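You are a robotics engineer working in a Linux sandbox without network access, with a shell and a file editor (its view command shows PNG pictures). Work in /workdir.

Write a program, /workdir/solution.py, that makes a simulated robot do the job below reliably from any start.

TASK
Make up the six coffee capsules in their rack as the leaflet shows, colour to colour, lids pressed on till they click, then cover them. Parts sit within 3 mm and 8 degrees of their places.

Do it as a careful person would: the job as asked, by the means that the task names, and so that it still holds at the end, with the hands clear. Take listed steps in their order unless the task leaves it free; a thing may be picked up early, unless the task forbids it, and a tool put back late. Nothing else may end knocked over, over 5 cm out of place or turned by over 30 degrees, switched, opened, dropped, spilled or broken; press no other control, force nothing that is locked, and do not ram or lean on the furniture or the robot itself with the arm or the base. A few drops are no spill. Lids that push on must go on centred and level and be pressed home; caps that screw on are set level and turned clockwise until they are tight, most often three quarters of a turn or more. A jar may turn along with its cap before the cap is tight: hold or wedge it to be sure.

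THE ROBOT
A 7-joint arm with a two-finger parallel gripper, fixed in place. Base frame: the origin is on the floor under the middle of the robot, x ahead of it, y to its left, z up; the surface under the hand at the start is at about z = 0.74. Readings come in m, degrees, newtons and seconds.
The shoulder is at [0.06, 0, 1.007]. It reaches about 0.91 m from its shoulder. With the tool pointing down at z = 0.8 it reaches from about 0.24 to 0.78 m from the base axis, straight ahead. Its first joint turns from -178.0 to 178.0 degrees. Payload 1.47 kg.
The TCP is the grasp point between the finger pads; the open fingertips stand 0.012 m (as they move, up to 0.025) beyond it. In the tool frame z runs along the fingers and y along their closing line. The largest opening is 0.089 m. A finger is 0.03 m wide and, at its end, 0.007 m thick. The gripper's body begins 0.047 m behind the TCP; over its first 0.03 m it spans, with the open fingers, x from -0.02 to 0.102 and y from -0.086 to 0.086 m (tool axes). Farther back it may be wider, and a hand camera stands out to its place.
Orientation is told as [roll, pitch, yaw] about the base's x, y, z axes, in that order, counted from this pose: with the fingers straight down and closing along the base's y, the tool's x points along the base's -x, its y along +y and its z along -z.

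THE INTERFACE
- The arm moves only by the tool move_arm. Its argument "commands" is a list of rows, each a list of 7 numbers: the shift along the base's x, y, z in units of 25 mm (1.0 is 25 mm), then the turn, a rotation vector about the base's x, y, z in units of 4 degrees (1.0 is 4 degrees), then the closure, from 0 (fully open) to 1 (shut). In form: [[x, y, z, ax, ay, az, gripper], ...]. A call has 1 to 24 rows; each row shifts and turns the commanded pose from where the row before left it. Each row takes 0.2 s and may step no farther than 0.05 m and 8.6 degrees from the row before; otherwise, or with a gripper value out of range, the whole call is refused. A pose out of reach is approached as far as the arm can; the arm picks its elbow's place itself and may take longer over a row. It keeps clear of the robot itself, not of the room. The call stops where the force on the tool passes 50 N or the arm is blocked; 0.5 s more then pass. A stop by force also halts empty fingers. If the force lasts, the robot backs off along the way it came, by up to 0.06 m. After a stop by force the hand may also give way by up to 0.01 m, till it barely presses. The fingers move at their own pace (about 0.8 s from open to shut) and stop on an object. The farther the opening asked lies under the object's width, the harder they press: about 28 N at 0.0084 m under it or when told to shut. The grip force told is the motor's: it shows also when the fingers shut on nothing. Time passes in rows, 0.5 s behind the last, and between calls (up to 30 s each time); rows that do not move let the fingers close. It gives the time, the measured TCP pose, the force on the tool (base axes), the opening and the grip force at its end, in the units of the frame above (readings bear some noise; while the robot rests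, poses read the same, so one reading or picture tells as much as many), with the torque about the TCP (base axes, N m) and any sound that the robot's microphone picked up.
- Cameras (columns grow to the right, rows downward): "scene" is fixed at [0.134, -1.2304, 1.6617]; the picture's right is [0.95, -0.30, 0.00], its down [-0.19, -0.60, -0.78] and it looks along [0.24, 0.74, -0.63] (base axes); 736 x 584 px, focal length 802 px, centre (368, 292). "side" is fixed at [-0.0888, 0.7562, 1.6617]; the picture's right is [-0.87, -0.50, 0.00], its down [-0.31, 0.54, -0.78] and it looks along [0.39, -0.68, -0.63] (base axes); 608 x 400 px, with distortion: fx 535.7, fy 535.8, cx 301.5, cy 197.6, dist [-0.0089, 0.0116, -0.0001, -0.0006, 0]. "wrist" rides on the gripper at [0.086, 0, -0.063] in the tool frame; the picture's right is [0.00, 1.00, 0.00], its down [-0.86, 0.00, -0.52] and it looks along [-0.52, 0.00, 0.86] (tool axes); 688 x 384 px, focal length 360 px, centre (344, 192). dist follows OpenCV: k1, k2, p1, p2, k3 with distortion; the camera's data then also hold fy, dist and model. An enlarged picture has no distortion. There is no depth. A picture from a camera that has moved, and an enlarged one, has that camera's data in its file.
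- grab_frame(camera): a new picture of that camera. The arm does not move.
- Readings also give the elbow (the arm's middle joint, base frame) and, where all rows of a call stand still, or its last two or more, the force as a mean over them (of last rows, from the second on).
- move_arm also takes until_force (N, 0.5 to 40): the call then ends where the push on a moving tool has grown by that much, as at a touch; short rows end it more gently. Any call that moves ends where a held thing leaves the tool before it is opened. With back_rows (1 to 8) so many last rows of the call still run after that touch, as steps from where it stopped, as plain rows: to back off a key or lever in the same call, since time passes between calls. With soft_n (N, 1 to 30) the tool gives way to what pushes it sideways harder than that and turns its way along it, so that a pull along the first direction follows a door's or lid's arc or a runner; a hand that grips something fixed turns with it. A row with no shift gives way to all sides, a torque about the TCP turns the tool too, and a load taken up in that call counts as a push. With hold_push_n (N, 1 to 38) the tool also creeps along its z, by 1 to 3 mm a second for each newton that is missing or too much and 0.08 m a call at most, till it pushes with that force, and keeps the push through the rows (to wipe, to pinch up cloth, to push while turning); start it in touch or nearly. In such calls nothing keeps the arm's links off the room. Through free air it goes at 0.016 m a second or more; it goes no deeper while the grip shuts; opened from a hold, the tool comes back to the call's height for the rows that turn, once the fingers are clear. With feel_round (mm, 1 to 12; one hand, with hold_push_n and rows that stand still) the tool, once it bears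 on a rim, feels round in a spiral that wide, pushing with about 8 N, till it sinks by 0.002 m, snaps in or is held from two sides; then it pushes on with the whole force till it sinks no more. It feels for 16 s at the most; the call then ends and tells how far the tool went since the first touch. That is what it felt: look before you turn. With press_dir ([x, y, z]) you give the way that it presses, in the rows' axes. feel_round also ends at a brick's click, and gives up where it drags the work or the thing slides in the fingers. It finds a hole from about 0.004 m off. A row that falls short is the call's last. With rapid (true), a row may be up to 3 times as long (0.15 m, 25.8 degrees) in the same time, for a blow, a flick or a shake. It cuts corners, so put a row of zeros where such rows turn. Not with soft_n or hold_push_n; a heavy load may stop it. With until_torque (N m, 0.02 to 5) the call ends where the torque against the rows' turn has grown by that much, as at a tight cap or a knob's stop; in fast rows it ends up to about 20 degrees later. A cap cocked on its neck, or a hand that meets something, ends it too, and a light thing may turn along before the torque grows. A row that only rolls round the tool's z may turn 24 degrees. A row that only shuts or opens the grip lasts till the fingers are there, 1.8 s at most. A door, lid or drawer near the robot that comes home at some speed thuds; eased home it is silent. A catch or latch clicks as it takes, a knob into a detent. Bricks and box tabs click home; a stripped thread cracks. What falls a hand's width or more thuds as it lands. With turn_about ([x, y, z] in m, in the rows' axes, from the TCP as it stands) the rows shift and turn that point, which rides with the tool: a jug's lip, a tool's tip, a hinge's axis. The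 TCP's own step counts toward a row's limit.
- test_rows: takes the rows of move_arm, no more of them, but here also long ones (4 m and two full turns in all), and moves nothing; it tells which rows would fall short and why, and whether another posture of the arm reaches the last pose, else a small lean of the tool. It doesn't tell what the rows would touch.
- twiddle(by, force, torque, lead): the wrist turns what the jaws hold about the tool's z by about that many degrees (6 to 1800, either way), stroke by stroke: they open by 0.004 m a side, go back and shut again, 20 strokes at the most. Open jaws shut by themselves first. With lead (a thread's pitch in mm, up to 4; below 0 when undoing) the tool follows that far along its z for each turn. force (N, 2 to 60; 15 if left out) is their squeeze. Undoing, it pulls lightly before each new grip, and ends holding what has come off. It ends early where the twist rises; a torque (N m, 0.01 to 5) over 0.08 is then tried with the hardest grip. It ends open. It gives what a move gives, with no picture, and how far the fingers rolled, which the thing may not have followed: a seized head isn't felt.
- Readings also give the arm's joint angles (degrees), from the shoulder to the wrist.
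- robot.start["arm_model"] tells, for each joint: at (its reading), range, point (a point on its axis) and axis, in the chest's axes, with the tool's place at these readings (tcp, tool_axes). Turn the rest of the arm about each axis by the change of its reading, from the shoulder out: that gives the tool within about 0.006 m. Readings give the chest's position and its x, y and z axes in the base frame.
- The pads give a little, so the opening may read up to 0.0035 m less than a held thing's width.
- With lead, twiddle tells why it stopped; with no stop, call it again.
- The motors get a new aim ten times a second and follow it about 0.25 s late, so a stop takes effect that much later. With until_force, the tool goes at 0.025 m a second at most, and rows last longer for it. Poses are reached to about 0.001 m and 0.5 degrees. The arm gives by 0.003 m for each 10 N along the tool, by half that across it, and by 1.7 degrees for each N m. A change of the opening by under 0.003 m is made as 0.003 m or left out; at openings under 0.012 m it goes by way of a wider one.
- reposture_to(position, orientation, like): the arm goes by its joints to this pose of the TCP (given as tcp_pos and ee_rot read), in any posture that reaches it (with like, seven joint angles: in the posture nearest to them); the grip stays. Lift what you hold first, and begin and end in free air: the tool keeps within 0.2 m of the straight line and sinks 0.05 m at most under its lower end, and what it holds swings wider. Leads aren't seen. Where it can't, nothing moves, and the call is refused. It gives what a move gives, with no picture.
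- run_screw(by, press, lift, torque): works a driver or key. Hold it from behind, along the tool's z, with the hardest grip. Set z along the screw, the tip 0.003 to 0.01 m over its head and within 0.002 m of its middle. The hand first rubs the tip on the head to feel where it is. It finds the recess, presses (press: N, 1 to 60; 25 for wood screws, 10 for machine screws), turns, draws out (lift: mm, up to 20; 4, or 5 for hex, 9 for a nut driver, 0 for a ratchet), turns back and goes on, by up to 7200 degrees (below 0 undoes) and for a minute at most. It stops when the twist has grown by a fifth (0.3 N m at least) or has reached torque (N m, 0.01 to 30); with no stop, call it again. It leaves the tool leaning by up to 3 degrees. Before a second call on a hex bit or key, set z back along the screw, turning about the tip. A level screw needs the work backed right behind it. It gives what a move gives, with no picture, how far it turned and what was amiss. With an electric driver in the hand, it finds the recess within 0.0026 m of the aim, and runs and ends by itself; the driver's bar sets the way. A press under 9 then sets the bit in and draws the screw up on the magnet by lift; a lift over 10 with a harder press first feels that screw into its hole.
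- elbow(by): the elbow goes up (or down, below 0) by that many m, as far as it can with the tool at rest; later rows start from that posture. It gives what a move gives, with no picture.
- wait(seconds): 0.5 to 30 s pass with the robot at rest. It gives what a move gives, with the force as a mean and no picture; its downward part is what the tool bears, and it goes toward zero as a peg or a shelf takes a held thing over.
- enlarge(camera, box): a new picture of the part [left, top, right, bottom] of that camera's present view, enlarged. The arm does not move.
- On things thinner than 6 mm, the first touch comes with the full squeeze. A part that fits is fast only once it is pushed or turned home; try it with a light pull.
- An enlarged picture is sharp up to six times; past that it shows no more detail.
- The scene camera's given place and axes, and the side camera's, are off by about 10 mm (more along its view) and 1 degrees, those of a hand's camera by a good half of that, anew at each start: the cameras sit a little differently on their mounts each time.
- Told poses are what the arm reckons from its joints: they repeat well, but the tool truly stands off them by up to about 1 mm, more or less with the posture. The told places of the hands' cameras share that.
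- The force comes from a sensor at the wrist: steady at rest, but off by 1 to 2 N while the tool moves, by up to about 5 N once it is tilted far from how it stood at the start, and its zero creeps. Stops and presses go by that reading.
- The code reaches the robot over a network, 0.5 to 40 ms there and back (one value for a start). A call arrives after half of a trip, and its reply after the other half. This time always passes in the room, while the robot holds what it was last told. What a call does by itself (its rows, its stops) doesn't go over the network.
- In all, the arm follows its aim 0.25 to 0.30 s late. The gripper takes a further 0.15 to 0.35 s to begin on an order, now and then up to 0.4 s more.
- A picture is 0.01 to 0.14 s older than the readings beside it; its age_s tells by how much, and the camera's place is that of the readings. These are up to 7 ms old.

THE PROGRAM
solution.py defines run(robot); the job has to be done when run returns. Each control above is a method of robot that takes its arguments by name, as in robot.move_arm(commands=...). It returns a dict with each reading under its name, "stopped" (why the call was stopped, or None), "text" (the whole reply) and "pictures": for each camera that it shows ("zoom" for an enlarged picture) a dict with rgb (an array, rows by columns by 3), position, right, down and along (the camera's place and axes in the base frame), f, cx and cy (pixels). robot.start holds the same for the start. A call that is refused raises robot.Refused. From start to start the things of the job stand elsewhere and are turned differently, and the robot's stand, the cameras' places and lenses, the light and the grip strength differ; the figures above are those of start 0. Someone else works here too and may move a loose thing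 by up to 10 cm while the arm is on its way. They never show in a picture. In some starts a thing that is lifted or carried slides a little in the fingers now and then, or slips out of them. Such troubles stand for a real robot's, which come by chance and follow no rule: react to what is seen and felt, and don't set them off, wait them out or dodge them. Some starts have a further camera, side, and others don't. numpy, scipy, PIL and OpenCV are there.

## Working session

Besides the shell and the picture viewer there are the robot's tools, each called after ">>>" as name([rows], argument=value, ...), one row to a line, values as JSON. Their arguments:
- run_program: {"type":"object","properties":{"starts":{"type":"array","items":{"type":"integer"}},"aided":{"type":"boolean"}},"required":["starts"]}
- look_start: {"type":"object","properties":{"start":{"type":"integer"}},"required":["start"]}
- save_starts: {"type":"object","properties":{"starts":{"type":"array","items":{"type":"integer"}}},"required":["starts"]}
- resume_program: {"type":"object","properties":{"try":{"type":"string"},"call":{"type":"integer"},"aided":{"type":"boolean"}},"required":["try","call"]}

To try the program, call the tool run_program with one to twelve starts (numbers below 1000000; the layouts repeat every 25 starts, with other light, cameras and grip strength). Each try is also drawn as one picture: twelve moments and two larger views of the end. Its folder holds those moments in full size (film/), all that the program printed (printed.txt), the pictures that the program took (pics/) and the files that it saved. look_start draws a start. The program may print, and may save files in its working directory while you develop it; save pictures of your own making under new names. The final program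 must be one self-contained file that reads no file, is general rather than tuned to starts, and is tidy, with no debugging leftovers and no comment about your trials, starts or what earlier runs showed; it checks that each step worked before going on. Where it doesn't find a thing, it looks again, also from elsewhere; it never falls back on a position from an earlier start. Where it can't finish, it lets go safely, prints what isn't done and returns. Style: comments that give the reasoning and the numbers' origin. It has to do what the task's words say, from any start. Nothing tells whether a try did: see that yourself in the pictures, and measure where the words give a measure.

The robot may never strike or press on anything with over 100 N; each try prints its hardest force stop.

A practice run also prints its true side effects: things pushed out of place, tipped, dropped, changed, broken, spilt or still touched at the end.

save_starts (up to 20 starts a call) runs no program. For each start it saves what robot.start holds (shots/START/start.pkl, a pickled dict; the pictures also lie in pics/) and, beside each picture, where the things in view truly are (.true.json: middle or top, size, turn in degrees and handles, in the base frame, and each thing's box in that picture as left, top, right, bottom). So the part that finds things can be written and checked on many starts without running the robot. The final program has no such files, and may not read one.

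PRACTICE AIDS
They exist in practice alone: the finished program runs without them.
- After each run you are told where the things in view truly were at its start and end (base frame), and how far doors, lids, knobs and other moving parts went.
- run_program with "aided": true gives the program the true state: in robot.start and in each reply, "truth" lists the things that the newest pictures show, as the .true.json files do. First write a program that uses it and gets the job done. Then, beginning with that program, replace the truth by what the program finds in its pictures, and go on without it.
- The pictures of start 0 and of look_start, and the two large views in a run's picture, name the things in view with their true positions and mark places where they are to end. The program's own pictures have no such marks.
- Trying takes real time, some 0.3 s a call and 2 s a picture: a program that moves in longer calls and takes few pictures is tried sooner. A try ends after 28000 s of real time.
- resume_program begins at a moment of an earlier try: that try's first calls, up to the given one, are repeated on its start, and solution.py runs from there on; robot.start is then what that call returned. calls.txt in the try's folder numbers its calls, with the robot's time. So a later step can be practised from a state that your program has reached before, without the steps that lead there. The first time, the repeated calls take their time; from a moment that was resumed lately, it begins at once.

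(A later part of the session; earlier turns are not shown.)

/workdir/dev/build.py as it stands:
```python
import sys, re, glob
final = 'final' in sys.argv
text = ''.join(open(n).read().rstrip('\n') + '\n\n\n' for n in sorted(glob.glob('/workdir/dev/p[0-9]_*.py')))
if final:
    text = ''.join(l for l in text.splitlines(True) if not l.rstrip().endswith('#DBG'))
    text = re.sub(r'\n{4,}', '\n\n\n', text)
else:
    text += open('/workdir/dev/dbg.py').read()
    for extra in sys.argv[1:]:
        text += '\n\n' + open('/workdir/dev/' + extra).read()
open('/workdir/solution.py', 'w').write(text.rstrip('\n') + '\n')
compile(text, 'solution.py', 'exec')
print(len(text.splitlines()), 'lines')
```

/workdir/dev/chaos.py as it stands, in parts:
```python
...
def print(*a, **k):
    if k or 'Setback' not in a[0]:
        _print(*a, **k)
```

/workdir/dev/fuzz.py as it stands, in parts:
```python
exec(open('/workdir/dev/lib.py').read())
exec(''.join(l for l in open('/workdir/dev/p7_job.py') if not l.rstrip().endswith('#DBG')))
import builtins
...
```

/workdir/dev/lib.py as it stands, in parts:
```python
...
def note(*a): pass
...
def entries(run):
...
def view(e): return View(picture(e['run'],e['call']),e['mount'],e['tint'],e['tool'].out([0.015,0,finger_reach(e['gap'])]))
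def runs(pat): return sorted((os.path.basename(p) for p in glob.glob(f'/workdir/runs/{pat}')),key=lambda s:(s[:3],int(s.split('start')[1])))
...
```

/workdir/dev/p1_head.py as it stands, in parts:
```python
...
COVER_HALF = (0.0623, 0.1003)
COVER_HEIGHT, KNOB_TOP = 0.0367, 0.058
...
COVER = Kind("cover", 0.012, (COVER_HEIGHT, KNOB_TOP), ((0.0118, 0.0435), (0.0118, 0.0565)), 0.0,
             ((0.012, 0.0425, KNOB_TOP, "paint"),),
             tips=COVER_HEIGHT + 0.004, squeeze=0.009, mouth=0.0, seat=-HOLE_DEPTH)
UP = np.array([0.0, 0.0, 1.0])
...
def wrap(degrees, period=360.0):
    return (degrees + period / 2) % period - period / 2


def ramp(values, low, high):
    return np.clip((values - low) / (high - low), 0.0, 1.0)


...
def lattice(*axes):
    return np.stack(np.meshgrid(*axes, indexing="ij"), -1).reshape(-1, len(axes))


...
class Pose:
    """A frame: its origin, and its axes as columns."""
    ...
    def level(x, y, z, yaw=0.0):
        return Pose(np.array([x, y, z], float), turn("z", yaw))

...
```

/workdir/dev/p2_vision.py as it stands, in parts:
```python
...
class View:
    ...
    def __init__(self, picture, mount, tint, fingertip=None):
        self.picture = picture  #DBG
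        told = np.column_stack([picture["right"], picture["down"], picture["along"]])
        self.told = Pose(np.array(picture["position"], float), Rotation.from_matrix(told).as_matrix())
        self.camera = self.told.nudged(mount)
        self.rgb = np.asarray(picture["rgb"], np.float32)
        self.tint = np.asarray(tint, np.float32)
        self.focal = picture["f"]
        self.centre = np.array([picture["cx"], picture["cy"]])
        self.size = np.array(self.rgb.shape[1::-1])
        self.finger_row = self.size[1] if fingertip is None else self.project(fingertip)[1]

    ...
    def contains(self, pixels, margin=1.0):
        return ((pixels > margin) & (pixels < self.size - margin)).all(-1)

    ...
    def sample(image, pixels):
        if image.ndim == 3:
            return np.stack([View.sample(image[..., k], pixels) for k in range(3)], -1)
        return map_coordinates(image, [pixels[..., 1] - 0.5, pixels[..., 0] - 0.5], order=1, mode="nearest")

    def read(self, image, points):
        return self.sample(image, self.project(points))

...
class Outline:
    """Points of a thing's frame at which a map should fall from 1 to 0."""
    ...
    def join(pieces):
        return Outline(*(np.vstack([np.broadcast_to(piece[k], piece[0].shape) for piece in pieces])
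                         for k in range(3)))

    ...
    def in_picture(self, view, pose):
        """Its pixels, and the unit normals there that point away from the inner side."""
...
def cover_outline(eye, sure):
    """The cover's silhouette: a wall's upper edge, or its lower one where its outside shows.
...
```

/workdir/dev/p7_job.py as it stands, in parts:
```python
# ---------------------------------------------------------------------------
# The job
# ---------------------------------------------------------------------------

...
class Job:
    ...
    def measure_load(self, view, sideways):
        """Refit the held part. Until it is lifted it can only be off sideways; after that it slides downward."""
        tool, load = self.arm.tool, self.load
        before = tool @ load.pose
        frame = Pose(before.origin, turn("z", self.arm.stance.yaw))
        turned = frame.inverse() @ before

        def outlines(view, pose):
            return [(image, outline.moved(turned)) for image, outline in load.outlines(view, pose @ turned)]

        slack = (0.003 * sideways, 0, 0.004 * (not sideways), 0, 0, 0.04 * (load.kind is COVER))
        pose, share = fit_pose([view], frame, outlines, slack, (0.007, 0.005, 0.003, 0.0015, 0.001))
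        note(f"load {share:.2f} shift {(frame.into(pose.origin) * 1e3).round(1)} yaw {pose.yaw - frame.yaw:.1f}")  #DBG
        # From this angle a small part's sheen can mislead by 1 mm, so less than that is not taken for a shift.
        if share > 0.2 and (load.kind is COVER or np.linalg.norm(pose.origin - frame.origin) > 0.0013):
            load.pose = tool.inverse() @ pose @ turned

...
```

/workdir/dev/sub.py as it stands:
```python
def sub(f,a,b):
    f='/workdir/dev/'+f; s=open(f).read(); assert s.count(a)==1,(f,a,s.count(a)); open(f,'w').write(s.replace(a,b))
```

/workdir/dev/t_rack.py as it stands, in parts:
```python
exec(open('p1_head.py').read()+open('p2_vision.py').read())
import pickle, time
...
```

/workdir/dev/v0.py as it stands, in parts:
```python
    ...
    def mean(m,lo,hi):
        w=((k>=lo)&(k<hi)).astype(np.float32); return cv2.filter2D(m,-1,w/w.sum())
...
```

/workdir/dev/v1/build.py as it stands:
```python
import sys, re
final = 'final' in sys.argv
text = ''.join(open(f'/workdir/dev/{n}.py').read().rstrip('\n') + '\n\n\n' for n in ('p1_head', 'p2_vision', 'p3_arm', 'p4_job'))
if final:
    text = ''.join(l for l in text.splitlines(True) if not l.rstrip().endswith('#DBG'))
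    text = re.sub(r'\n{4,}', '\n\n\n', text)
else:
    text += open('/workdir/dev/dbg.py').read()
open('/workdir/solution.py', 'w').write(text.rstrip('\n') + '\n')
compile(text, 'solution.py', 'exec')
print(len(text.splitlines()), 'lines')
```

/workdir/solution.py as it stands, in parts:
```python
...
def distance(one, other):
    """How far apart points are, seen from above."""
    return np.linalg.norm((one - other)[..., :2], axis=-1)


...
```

```bash
cd /workdir/dev && cat > /tmp/q.py <<'E'
exec(open('/workdir/dev/lib.py').read())
from multiprocessing import Pool
def top_edges(half,z):
    pieces=[]
    for axis in (0,1):
        across,along=np.eye(3)[axis],np.eye(3)[1-axis]; length=half[1-axis]-0.006
        for side in (-1,1):
            pieces.append((side*half[axis]*across+np.arange(-length,length,0.003)[:,None]*along+UP*z,along,UP*z))
    return Outline.join(pieces)
O=top_edges(COVER_HALF,COVER_HEIGHT)
def strength(v,logs,pose,w):
    px,n=O.in_picture(v,pose); ok=v.contains(px,3)
    step=np.abs(v.sample(logs,px[ok]+w*n[ok])-v.sample(logs,px[ok]-w*n[ok])).max(1)
    return np.minimum(step/0.15,1).mean()
def one(run):
    out=[]
    try: E=entries(run)
    except Exception: return out
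    for e in E:
        if e['name']!='cover' or e['tag'] not in ('insert','pick'): continue
        v=view(e); before=e['tool']@e['held']
        logs=np.log(cv2.GaussianBlur(v.rgb,(0,0),1.0)+10)
        t=[t for t in e['truth'] or [] if t['name'].endswith('cover')]
        ty=round(wrap(t[0]['yaw']-90-before.yaw,180),1)
        res=[]
        for w in (1.5,3):
            Y=np.arange(-12,12.1,.4); Z=np.arange(-.005,.0021,.001)
            S=np.array([[strength(v,logs,before@Pose.level(0,0,z,y),w) for z in Z] for y in Y])
            i,j=np.unravel_index(S.argmax(),S.shape)
            rival=S[np.abs(Y-Y[i])>2].max()
            res.append((round(Y[i],1),round(Z[j]*1e3),round(S.max(),2),round(rival,2)))
        out.append((run,e['call'],e['tag'],ty,*res))
    return out
with Pool(2) as P: R=sum(P.map(one,runs('02[89]*')+runs('03*')),[])
for k in (4,5):
    err=np.array([r[k][0]-r[3] for r in R]); print(np.percentile(np.abs(err),[50,90,95,100]).round(1), np.percentile([r[k][2]-r[k][3] for r in R],[0,5,50]).round(2))
for r in R:
    if max(abs(r[3]),abs(r[4][0]),abs(r[5][0]))>1.1: print(*r)
E
time python3 /tmp/q.py | sed 's/np.float64//g; s/np.float32//g; s/[()]//g'
```

```text
[0.2 0.6 0.6 1.5] [0.01 0.13 0.29]
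[0.3 0.7 1.  2.1] [0.02 0.1  0.19]
028_start57 445 insert 0.9 1.2, -1, 0.87, 0.7 1.2, -1, 0.99, 0.81
031_start109 556 insert 1.9 1.6, 2, 0.49, 0.46 0.8, 2, 0.73, 0.62
032_start153 606 insert 1.2 1.2, -3, 0.75, 0.56 1.2, -4, 0.91, 0.76
032_start156 479 insert 8.2 8.8, 0, 0.75, 0.57 8.8, 0, 0.86, 0.77
033_start185 437 insert -1.1 0.4, -3, 0.71, 0.7 -3.2, -1, 0.87, 0.85
real	0m16.987s
user	0m30.145s
sys	0m0.584s
```

```bash
cd /workdir/dev && python3 - <<'E'
from sub import sub
sub('p2_vision.py', """# ---------------------------------------------------------------------------
# The rack and the leaflet
""", """def cover_twist(view, pose):
    \"\"\"How far the held cover is turned from a pose: to where the edges of its top lie on colour steps.

    So close up, reflections and the rack behind it spoil the maps, but each edge is still a step of some kind.
    \"\"\"
    logs, top = np.log(cv2.GaussianBlur(view.rgb, (0, 0), 1.0) + 10), cover_outline(UP, sure=True)

    def sharpness(change):
        pixels, normals = top.in_picture(view, pose @ Pose.level(0, 0, *change))
        steps = np.abs(view.sample(logs, pixels + 1.5 * normals) - view.sample(logs, pixels - 1.5 * normals))
        # A step of 15 % counts in full, so that a few strong edges behind it cannot outweigh its own.
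        return ramp(steps.max(1), 0.0, 0.15)[view.contains(pixels, 3)].mean()

    # It may have slid down by some millimetres as well.
    return max(lattice(np.arange(-5, 3) * 0.001, np.arange(-15, 15.1, 0.3)), key=sharpness)[1]


# ---------------------------------------------------------------------------
# The rack and the leaflet
""")
sub('p7_job.py', """        tool, load = self.arm.tool, self.load
        before = tool @ load.pose
""", """        tool, load = self.arm.tool, self.load
        if load.kind is COVER:
            twist = cover_twist(view, tool @ load.pose)
            note(f"twist {twist:.1f}")  #DBG
            load.pose = load.pose @ Pose.level(0, 0, 0, twist)
        before = tool @ load.pose
""")
sub('p7_job.py', "slack = (0.003 * sideways, 0, 0.004 * (not sideways), 0, 0, 0.04 * (load.kind is COVER))", "slack = (0.003, 0, 0, 0, 0, 0) if sideways else (0, 0, 0.004, 0, 0, 0)")
E
cat > /tmp/q.py <<'E'
exec(open('/workdir/dev/lib.py').read())
from multiprocessing import Pool
def one(run):
    out=[]
    try: E=entries(run)
    except Exception: return out
    for e in E:
        if e['name']!='cover' or e['tag'] not in ('insert','pick') or not e['truth']: continue
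        v=view(e); before=e['tool']@e['held']
        t=[t for t in e['truth'] or [] if t['name'].endswith('cover')]
        if not t or t[0]['tilt']>3: continue
        ty=round(wrap(t[0]['yaw']-90-before.yaw,180),1)
        t0=time.time(); y=cover_twist(v,before)
        out.append((run,e['call'],e['tag'],ty,round(y,1),t[0]['tilt'],round(time.time()-t0,2)))
    return out
with Pool(2) as P: R=sum(P.map(one,runs('02*')+runs('03*')),[])
err=np.array([r[4]-r[3] for r in R]); print(len(R),np.percentile(np.abs(err),[50,90,95,100]).round(1))
for r in R:
    if max(abs(r[3]),abs(r[4]))>1.1: print(*r)
E
time python3 /tmp/q.py | sed 's/np.float64//g; s/np.float32//g; s/[()]//g' | head -50
```

```text
166 [0.2 0.6 0.6 1.4]
028_start57 445 insert 0.9 1.2 0 0.14
031_start109 556 insert 1.9 2.4 3 0.15
032_start153 606 insert 1.2 1.2 2 0.12
032_start156 479 insert 8.2 9.0 0 0.12
real	0m14.003s
user	0m26.170s
sys	0m0.476s
```

```bash
cd /workdir/dev && python3 build.py
```

```text
2009 lines
```

>>> run_program(starts=[184,150,206,208,210,203], aided=true)

```text
start 184: the program ran to its end; ended at 556 s after 435 calls; force stops 0; side effects: none; picture: runs/034_start184/film.png
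truly, at the start (base frame, m): red capsule cup middle [0.387, 0.506, 0.753], turned -23.0 degrees; red coffee pad middle [0.466, 0.365, 0.749], turned -121.0 degrees; red capsule cup middle [0.394, 0.415, 0.753], turned 119.0 degrees; red coffee pad middle [0.592, 0.232, 0.749], turned 173.0 degrees; gold capsule cup middle [0.394, 0.211, 0.753], turned 84.0 degrees; gold coffee pad middle [0.33, -0.034, 0.749], turned 161.0 degrees; gold capsule cup middle [0.364, 0.084, 0.753], turned -139.0 degrees; gold coffee pad middle [0.535, 0.46, 0.749], turned 140.0 degrees; teal capsule cup middle [0.623, 0.094, 0.753], turned 26.0 degrees; teal coffee pad middle [0.618, 0.306, 0.749], turned -140.0 degrees; teal capsule cup middle [0.433, 0.287, 0.753], turned -77.0 degrees; teal coffee pad middle [0.585, 0.393, 0.749], turned -29.0 degrees; clear cover middle [0.67, -0.211, 0.769], turned -84.0 degrees; red capsule lid middle [0.518, -0.225, 0.745], turned 63.0 degrees; red capsule lid middle [0.33, 0.199, 0.745], turned -76.0 degrees; gold capsule lid middle [0.467, -0.148, 0.745], turned 137.0 degrees
truly, at the end (base frame, m): red capsule cup middle [0.465, 0.116, 0.763], turned -65.0 degrees; red coffee pad middle [0.526, 0.117, 0.763], turned -152.0 degrees; red capsule cup middle [0.526, 0.116, 0.763], turned 82.0 degrees; red coffee pad middle [0.464, 0.117, 0.763], turned 140.0 degrees; gold capsule cup middle [0.465, 0.05, 0.763], turned 65.0 degrees; gold coffee pad middle [0.525, 0.052, 0.763], turned 173.0 degrees; gold capsule cup middle [0.525, 0.051, 0.763], turned -152.0 degrees; gold coffee pad middle [0.464, 0.049, 0.763], turned 107.0 degrees; teal capsule cup middle [0.465, -0.015, 0.763], turned -115.0 degrees; teal coffee pad middle [0.525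, -0.015, 0.763], turned 167.0 degrees; teal capsule cup middle [0.526, -0.015, 0.763], turned -116.0 degrees; teal coffee pad middle [0.465, -0.016, 0.763], turned -67.0 degrees; clear cover middle [0.496, 0.05, 0.779], turned -90.0 degrees; red capsule lid middle [0.465, 0.116, 0.775], turned 105.0 degrees; red capsule lid middle [0.526, 0.116, 0.775], turned -98.0 degrees; gold capsule lid middle [0.465, 0.05, 0.775], turned 165.0 degrees
Setback: the fingers missed the gold cup.
Done: six cups, pads and clicked lids are in the rack, under the cover.

start 150: the program ran to its end; ended at 510 s after 416 calls; force stops 0; side effects: none; picture: runs/034_start150/film.png
truly, at the start (base frame, m): red capsule cup middle [0.425, 0.173, 0.753], turned 86.0 degrees; red coffee pad middle [0.322, 0.054, 0.749], turned 12.0 degrees; red capsule cup middle [0.569, -0.007, 0.753], turned 32.0 degrees; red coffee pad middle [0.628, 0.064, 0.749], turned -147.0 degrees; gold capsule cup middle [0.438, 0.031, 0.753], turned -86.0 degrees; gold coffee pad middle [0.227, -0.245, 0.749], turned 164.0 degrees; gold capsule cup middle [0.287, -0.09, 0.753], turned -67.0 degrees; gold coffee pad middle [0.356, 0.109, 0.749], turned -95.0 degrees; teal capsule cup middle [0.503, 0.159, 0.753], turned -46.0 degrees; teal coffee pad middle [0.397, 0.275, 0.749], turned -163.0 degrees; teal capsule cup middle [0.593, -0.192, 0.753], turned 50.0 degrees; teal coffee pad middle [0.377, -0.012, 0.749], turned -59.0 degrees; clear cover middle [0.536, -0.569, 0.769], turned 87.0 degrees; red capsule lid middle [0.431, -0.394, 0.745], turned 23.0 degrees; red capsule lid middle [0.306, -0.398, 0.745], turned 90.0 degrees; gold capsule lid middle [0.308, -0.487, 0.745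], turned -178.0 degrees
truly, at the end (base frame, m): red capsule cup middle [0.475, -0.134, 0.763], turned 42.0 degrees; red coffee pad middle [0.475, -0.133, 0.763], turned -19.0 degrees; red capsule cup middle [0.415, -0.134, 0.763], turned 13.0 degrees; red coffee pad middle [0.415, -0.133, 0.763], turned -172.0 degrees; gold capsule cup middle [0.415, -0.2, 0.763], turned -120.0 degrees; gold coffee pad middle [0.475, -0.2, 0.763], turned -169.0 degrees; gold capsule cup middle [0.475, -0.2, 0.763], turned -70.0 degrees; gold coffee pad middle [0.414, -0.201, 0.763], turned -144.0 degrees; teal capsule cup middle [0.476, -0.266, 0.763], turned -99.0 degrees; teal coffee pad middle [0.416, -0.266, 0.763], turned 123.0 degrees; teal capsule cup middle [0.416, -0.267, 0.763], turned 35.0 degrees; teal coffee pad middle [0.477, -0.267, 0.763], turned -90.0 degrees; clear cover middle [0.446, -0.199, 0.779], turned 90.0 degrees; red capsule lid middle [0.415, -0.134, 0.775], turned 49.0 degrees; red capsule lid middle [0.475, -0.134, 0.775], turned 130.0 degrees; gold capsule lid middle [0.475, -0.2, 0.775], turned -141.0 degrees
Done: six cups, pads and clicked lids are in the rack, under the cover.

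start 206: the program ran to its end; ended at 664 s after 524 calls; force stops 0; side effects: none; picture: runs/034_start206/film.png
truly, at the start (base frame, m): red capsule cup middle [0.224, 0.351, 0.753], turned -98.0 degrees; red coffee pad middle [0.352, 0.509, 0.749], turned 33.0 degrees; red capsule cup middle [0.302, 0.568, 0.753], turned -15.0 degrees; red coffee pad middle [0.106, 0.466, 0.749], turned -171.0 degrees; gold capsule cup middle [0.35, 0.8, 0.753], turned 33.0 degrees; gold coffee pad middle [0.263, 0.466, 0.749], turned -19.0 degrees; gold capsule cup middle [0.08, 0.716, 0.753], turned -103.0 degrees; gold coffee pad middle [0.256, 0.402, 0.749], turned -51.0 degrees; teal capsule cup middle [0.321, 0.249, 0.753], turned 10.0 degrees; teal coffee pad middle [0.115, 0.597, 0.749], turned 156.0 degrees; teal capsule cup middle [0.279, 0.667, 0.753], turned 74.0 degrees; teal coffee pad middle [0.252, 0.726, 0.749], turned 132.0 degrees; clear cover middle [0.616, 0.25, 0.769], turned -137.0 degrees; red capsule lid middle [0.412, 0.233, 0.745], turned 14.0 degrees; red capsule lid middle [0.773, 0.15, 0.745], turned -37.0 degrees; gold capsule lid middle [0.492, 0.121, 0.745], turned 125.0 degrees
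truly, at the end (base frame, m): red capsule cup middle [0.43, 0.453, 0.763], turned -114.0 degrees; red coffee pad middle [0.388, 0.411, 0.763], turned 22.0 degrees; red capsule cup middle [0.388, 0.411, 0.763], turned -31.0 degrees; red coffee pad middle [0.431, 0.453, 0.763], turned 151.0 degrees; gold capsule cup middle [0.434, 0.364, 0.763], turned -33.0 degrees; gold coffee pad middle [0.433, 0.364, 0.763], turned -36.0 degrees; gold capsule cup middle [0.477, 0.406, 0.763], turned -145.0 degrees; gold coffee pad middle [0.476, 0.407, 0.763], turned -73.0 degrees; teal capsule cup middle [0.523, 0.36, 0.763], turned 5.0 degrees; teal coffee pad middle [0.523, 0.359, 0.763], turned 105.0 degrees; teal capsule cup middle [0.482, 0.317, 0.763], turned 40.0 degrees; teal coffee pad middle [0.482, 0.316, 0.763], turned 97.0 degrees; clear cover middle [0.457, 0.385, 0.779], turned -45.0 degrees; red capsule lid middle [0.43, 0.453, 0.775], turned 32.0 degrees; red capsule lid middle [0.388, 0.411, 0.775], turned 1.0 degrees; gold capsule lid middle [0.477, 0.406, 0.775], turned 153.0 degrees
Setback: the fingers missed the gold cup.
Setback: the arm stopped on its way (stopped in row 8: the held thing left the tool; the commanded pose is now the measured one).
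Done: six cups, pads and clicked lids are in the rack, under the cover.

start 208: the program ran to its end; ended at 549 s after 441 calls; force stops 0; side effects: none; picture: runs/034_start208/film.png
truly, at the start (base frame, m): red capsule cup middle [0.392, 0.51, 0.753], turned 54.0 degrees; red coffee pad middle [0.464, 0.573, 0.749], turned -30.0 degrees; red capsule cup middle [0.29, 0.472, 0.753], turned -126.0 degrees; red coffee pad middle [0.302, 0.66, 0.749], turned -57.0 degrees; gold capsule cup middle [0.338, 0.415, 0.753], turned -135.0 degrees; gold coffee pad middle [0.308, 0.372, 0.749], turned -40.0 degrees; gold capsule cup middle [0.31, 0.745, 0.753], turned 110.0 degrees; gold coffee pad middle [0.198, 0.465, 0.749], turned 96.0 degrees; teal capsule cup middle [0.209, 0.687, 0.753], turned 38.0 degrees; teal coffee pad middle [0.258, 0.397, 0.749], turned -51.0 degrees; teal capsule cup middle [0.237, 0.332, 0.753], turned 96.0 degrees; teal coffee pad middle [0.358, 0.614, 0.749], turned -2.0 degrees; clear cover middle [0.67, 0.226, 0.769], turned 52.0 degrees; red capsule lid middle [0.622, 0.017, 0.745], turned -123.0 degrees; red capsule lid middle [0.623, 0.409, 0.745], turned 123.0 degrees; gold capsule lid middle [0.566, 0.124, 0.745], turned 142.0 degrees
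truly, at the end (base frame, m): red capsule cup middle [0.423, 0.375, 0.763], turned 43.0 degrees; red coffee pad middle [0.465, 0.417, 0.763], turned -38.0 degrees; red capsule cup middle [0.465, 0.418, 0.763], turned -144.0 degrees; red coffee pad middle [0.423, 0.375, 0.763], turned -76.0 degrees; gold capsule cup middle [0.512, 0.371, 0.763], turned -153.0 degrees; gold coffee pad middle [0.511, 0.371, 0.763], turned -62.0 degrees; gold capsule cup middle [0.471, 0.329, 0.763], turned 79.0 degrees; teal capsule cup middle [0.517, 0.282, 0.763], turned -8.0 degrees; teal coffee pad middle [0.558, 0.325, 0.763], turned -80.0 degrees; teal capsule cup middle [0.559, 0.325, 0.763], turned 67.0 degrees; teal coffee pad middle [0.516, 0.281, 0.763], turned -36.0 degrees; clear cover middle [0.492, 0.351, 0.779], turned 135.0 degrees; red capsule lid middle [0.465, 0.418, 0.775], turned -79.0 degrees; red capsule lid middle [0.423, 0.375, 0.775], turned 132.0 degrees; gold capsule lid middle [0.471, 0.329, 0.775], turned 146.0 degrees; gold capsule lid middle [0.512, 0.371, 0.775], turned -160.0 degrees
Done: six cups, pads and clicked lids are in the rack, under the cover.

start 210: the program ran to its end; ended at 538 s after 434 calls; force stops 0; side effects: none; picture: runs/034_start210/film.png
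truly, at the start (base frame, m): red capsule cup middle [0.571, 0.373, 0.753], turned 31.0 degrees; red coffee pad middle [0.298, 0.279, 0.749], turned -64.0 degrees; red capsule cup middle [0.241, 0.418, 0.753], turned 151.0 degrees; red coffee pad middle [0.062, 0.449, 0.749], turned 91.0 degrees; gold capsule cup middle [0.354, 0.353, 0.753], turned 7.0 degrees; gold coffee pad middle [0.129, 0.389, 0.749], turned -69.0 degrees; gold capsule cup middle [0.263, 0.531, 0.753], turned 102.0 degrees; gold coffee pad middle [0.514, 0.467, 0.749], turned -151.0 degrees; teal capsule cup middle [0.376, 0.521, 0.753], turned -85.0 degrees; teal coffee pad middle [0.163, 0.47, 0.749], turned 162.0 degrees; teal capsule cup middle [0.28, 0.373, 0.753], turned 151.0 degrees; teal coffee pad middle [0.403, 0.589, 0.749], turned 76.0 degrees; clear cover middle [0.81, 0.171, 0.769], turned -59.0 degrees; red capsule lid middle [0.644, 0.29, 0.745], turned -108.0 degrees; red capsule lid middle [0.634, 0.093, 0.745], turned 93.0 degrees; gold capsule lid middle [0.418, 0.082, 0.745], turned -120.0 degrees
truly, at the end (base frame, m): red capsule cup middle [0.424, 0.305, 0.763], turned 34.0 degrees; red coffee pad middle [0.466, 0.347, 0.763], turned -73.0 degrees; red capsule cup middle [0.466, 0.347, 0.763], turned 124.0 degrees; red coffee pad middle [0.424, 0.305, 0.763], turned 41.0 degrees; gold capsule cup middle [0.512, 0.3, 0.763], turned -9.0 degrees; gold coffee pad middle [0.512, 0.301, 0.763], turned -112.0 degrees; gold capsule cup middle [0.47, 0.258, 0.763], turned 66.0 degrees; gold coffee pad middle [0.47, 0.258, 0.763], turned -135.0 degrees; teal capsule cup middle [0.517, 0.211, 0.763], turned -115.0 degrees; teal coffee pad middle [0.559, 0.253, 0.763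], turned 105.0 degrees; teal capsule cup middle [0.559, 0.254, 0.763], turned 89.0 degrees; teal coffee pad middle [0.516, 0.21, 0.763], turned 39.0 degrees; clear cover middle [0.492, 0.279, 0.779], turned -45.0 degrees; red capsule lid middle [0.424, 0.305, 0.775], turned -94.0 degrees; red capsule lid middle [0.466, 0.347, 0.775], turned 124.0 degrees; gold capsule lid middle [0.47, 0.258, 0.775], turned -101.0 degrees
Setback: the arm stopped on its way (stopped in row 7: the held thing left the tool; the commanded pose is now the measured one).
Done: six cups, pads and clicked lids are in the rack, under the cover.

start 203: the program ran to its end; ended at 615 s after 485 calls; force stops 0; side effects: none; picture: runs/034_start203/film.png
truly, at the start (base frame, m): red capsule cup middle [0.562, 0.318, 0.753], turned -134.0 degrees; red coffee pad middle [0.354, 0.283, 0.749], turned 160.0 degrees; red capsule cup middle [0.412, -0.03, 0.753], turned 23.0 degrees; red coffee pad middle [0.596, -0.147, 0.749], turned 32.0 degrees; gold capsule cup middle [0.357, 0.03, 0.753], turned -14.0 degrees; gold coffee pad middle [0.458, 0.314, 0.749], turned -147.0 degrees; gold capsule cup middle [0.475, 0.204, 0.753], turned -136.0 degrees; gold coffee pad middle [0.648, 0.236, 0.749], turned 112.0 degrees; teal capsule cup middle [0.655, 0.41, 0.753], turned 163.0 degrees; teal coffee pad middle [0.459, 0.401, 0.749], turned 147.0 degrees; teal capsule cup middle [0.407, 0.31, 0.753], turned -10.0 degrees; teal coffee pad middle [0.381, 0.138, 0.749], turned 152.0 degrees; clear cover middle [0.753, -0.283, 0.769], turned 125.0 degrees; red capsule lid middle [0.534, -0.17, 0.745], turned -144.0 degrees; red capsule lid middle [0.415, -0.105, 0.745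], turned -81.0 degrees; gold capsule lid middle [0.437, -0.171, 0.745], turned -117.0 degrees
truly, at the end (base frame, m): red capsule cup middle [0.515, 0.066, 0.763], turned -157.0 degrees; red coffee pad middle [0.576, 0.066, 0.763], turned 125.0 degrees; red capsule cup middle [0.575, 0.066, 0.763], turned 35.0 degrees; red coffee pad middle [0.515, 0.066, 0.763], turned 56.0 degrees; gold capsule cup middle [0.575, 0.0, 0.763], turned -17.0 degrees; gold coffee pad middle [0.575, 0.0, 0.763], turned 173.0 degrees; gold capsule cup middle [0.514, 0.0, 0.763], turned -165.0 degrees; gold coffee pad middle [0.514, 0.0, 0.763], turned 54.0 degrees; teal capsule cup middle [0.515, -0.066, 0.763], turned 123.0 degrees; teal coffee pad middle [0.515, -0.066, 0.763], turned 96.0 degrees; teal capsule cup middle [0.576, -0.066, 0.763], turned -36.0 degrees; teal coffee pad middle [0.576, -0.067, 0.763], turned 120.0 degrees; clear cover middle [0.545, 0.0, 0.779], turned 90.0 degrees; red capsule lid middle [0.515, 0.066, 0.775], turned -116.0 degrees; red capsule lid middle [0.575, 0.066, 0.775], turned -57.0 degrees; gold capsule lid middle [0.575, 0.0, 0.775], turned -92.0 degrees
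Setback: the arm stopped on its way (stopped in row 13: the held thing left the tool; the commanded pose is now the measured one).
Done: six cups, pads and clicked lids are in the rack, under the cover.
```

```bash
cd /workdir/dev && cat > /tmp/q.py <<'E'
exec(open('/workdir/dev/lib.py').read())
last={}
for e in entries('034_start208'):
    for t in e['truth'] or []:
        if t['name']=='gold coffee pad' and distance(np.array(t['centre']),np.array([.471,.329,0]))<.01: last=(e['call'],e['tag'],t)
print(last)
E
python3 /tmp/q.py; grep -h "twist\|touch cover" ../runs/034*/dev.txt | tr '\n' ';' | cut -c1-700; echo
python3 build.py final && cd .. && awk 'length>120{print FNR": "length}' solution.py; grep -n "note(\|note_\|DBG\|CAL\b\|truth\|open(" solution.py | grep -v take_note; python3 -c "import solution; print(solution.run)"; rm -rf __pycache__; md5sum solution.py; grep -n "def measure_load" -A24 solution.py
```

```text
(439, 'check_place', {'name': 'gold coffee pad', 'centre': [0.47, 0.329, 0.763], 'size': [0.025, 0.025, 0.019], 'yaw': 62.0, 'tilt': 0, 'foot_top_z': [0.754, 0.773]})
[405] twist 0.3;[408] twist -0.3;[410] touch cover short 0.3 of 12.0;[423] twist 0.3;[427] twist -0.6;[429] touch cover short -0.2 of 12.0;[474] twist 0.0;[477] twist 0.3;[479] touch cover short -0.1 of 12.0;[513] twist 0.9;[516] twist -0.6;[518] touch cover short -1.1 of 12.0;[430] twist 0.0;[433] twist -0.3;[435] touch cover short -0.3 of 12.0;[423] twist 0.3;[426] twist 0.0;[428] touch cover short -0.4 of 12.0;

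1922 lines
<function run at 0x7f357a25bba0>
752cf1bf0e1c545a2220ff260aad9b71  solution.py
1639:    def measure_load(self, view, sideways):
1640-        """Refit the held part. Until it is lifted it can only be off sideways; after that it slides downward."""
1641-        tool, load = self.arm.tool, self.load
1642-        if load.kind is COVER:
1643-            twist = cover_twist(view, tool @ load.pose)
1644-            load.pose = load.pose @ Pose.level(0, 0, 0, twist)
1645-        before = tool @ load.pose
1646-        frame = Pose(before.origin, turn("z", self.arm.stance.yaw))
1647-        turned = frame.inverse() @ before
1648-
1649-        def outlines(view, pose):
1650-            return [(image, outline.moved(turned)) for image, outline in load.outlines(view, pose @ turned)]
1651-
1652-        slack = (0.003, 0, 0, 0, 0, 0) if sideways else (0, 0, 0.004, 0, 0, 0)
1653-        pose, share = fit_pose([view], frame, outlines, slack, (0.007, 0.005, 0.003, 0.0015, 0.001))
1654-        # From this angle a small part's sheen can mislead by 1 mm, so less than that is not taken for a shift.
1655-        if share > 0.2 and (load.kind is COVER or np.linalg.norm(pose.origin - frame.origin) > 0.0013):
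1656-            load.pose = tool.inverse() @ pose @ turned
1657-
1658-    # -- Putting down ----------------------------------------------------------
1659-
1660-    def lower(self, stance, free):
1661-        """Down to a stance by feel, slowly from the height free above it. Gives how far above it the hand stays."""
1662-        arm = self.arm
1663-        if not arm.feel(stance.shifted(UP * free), 4, 0.005):
```

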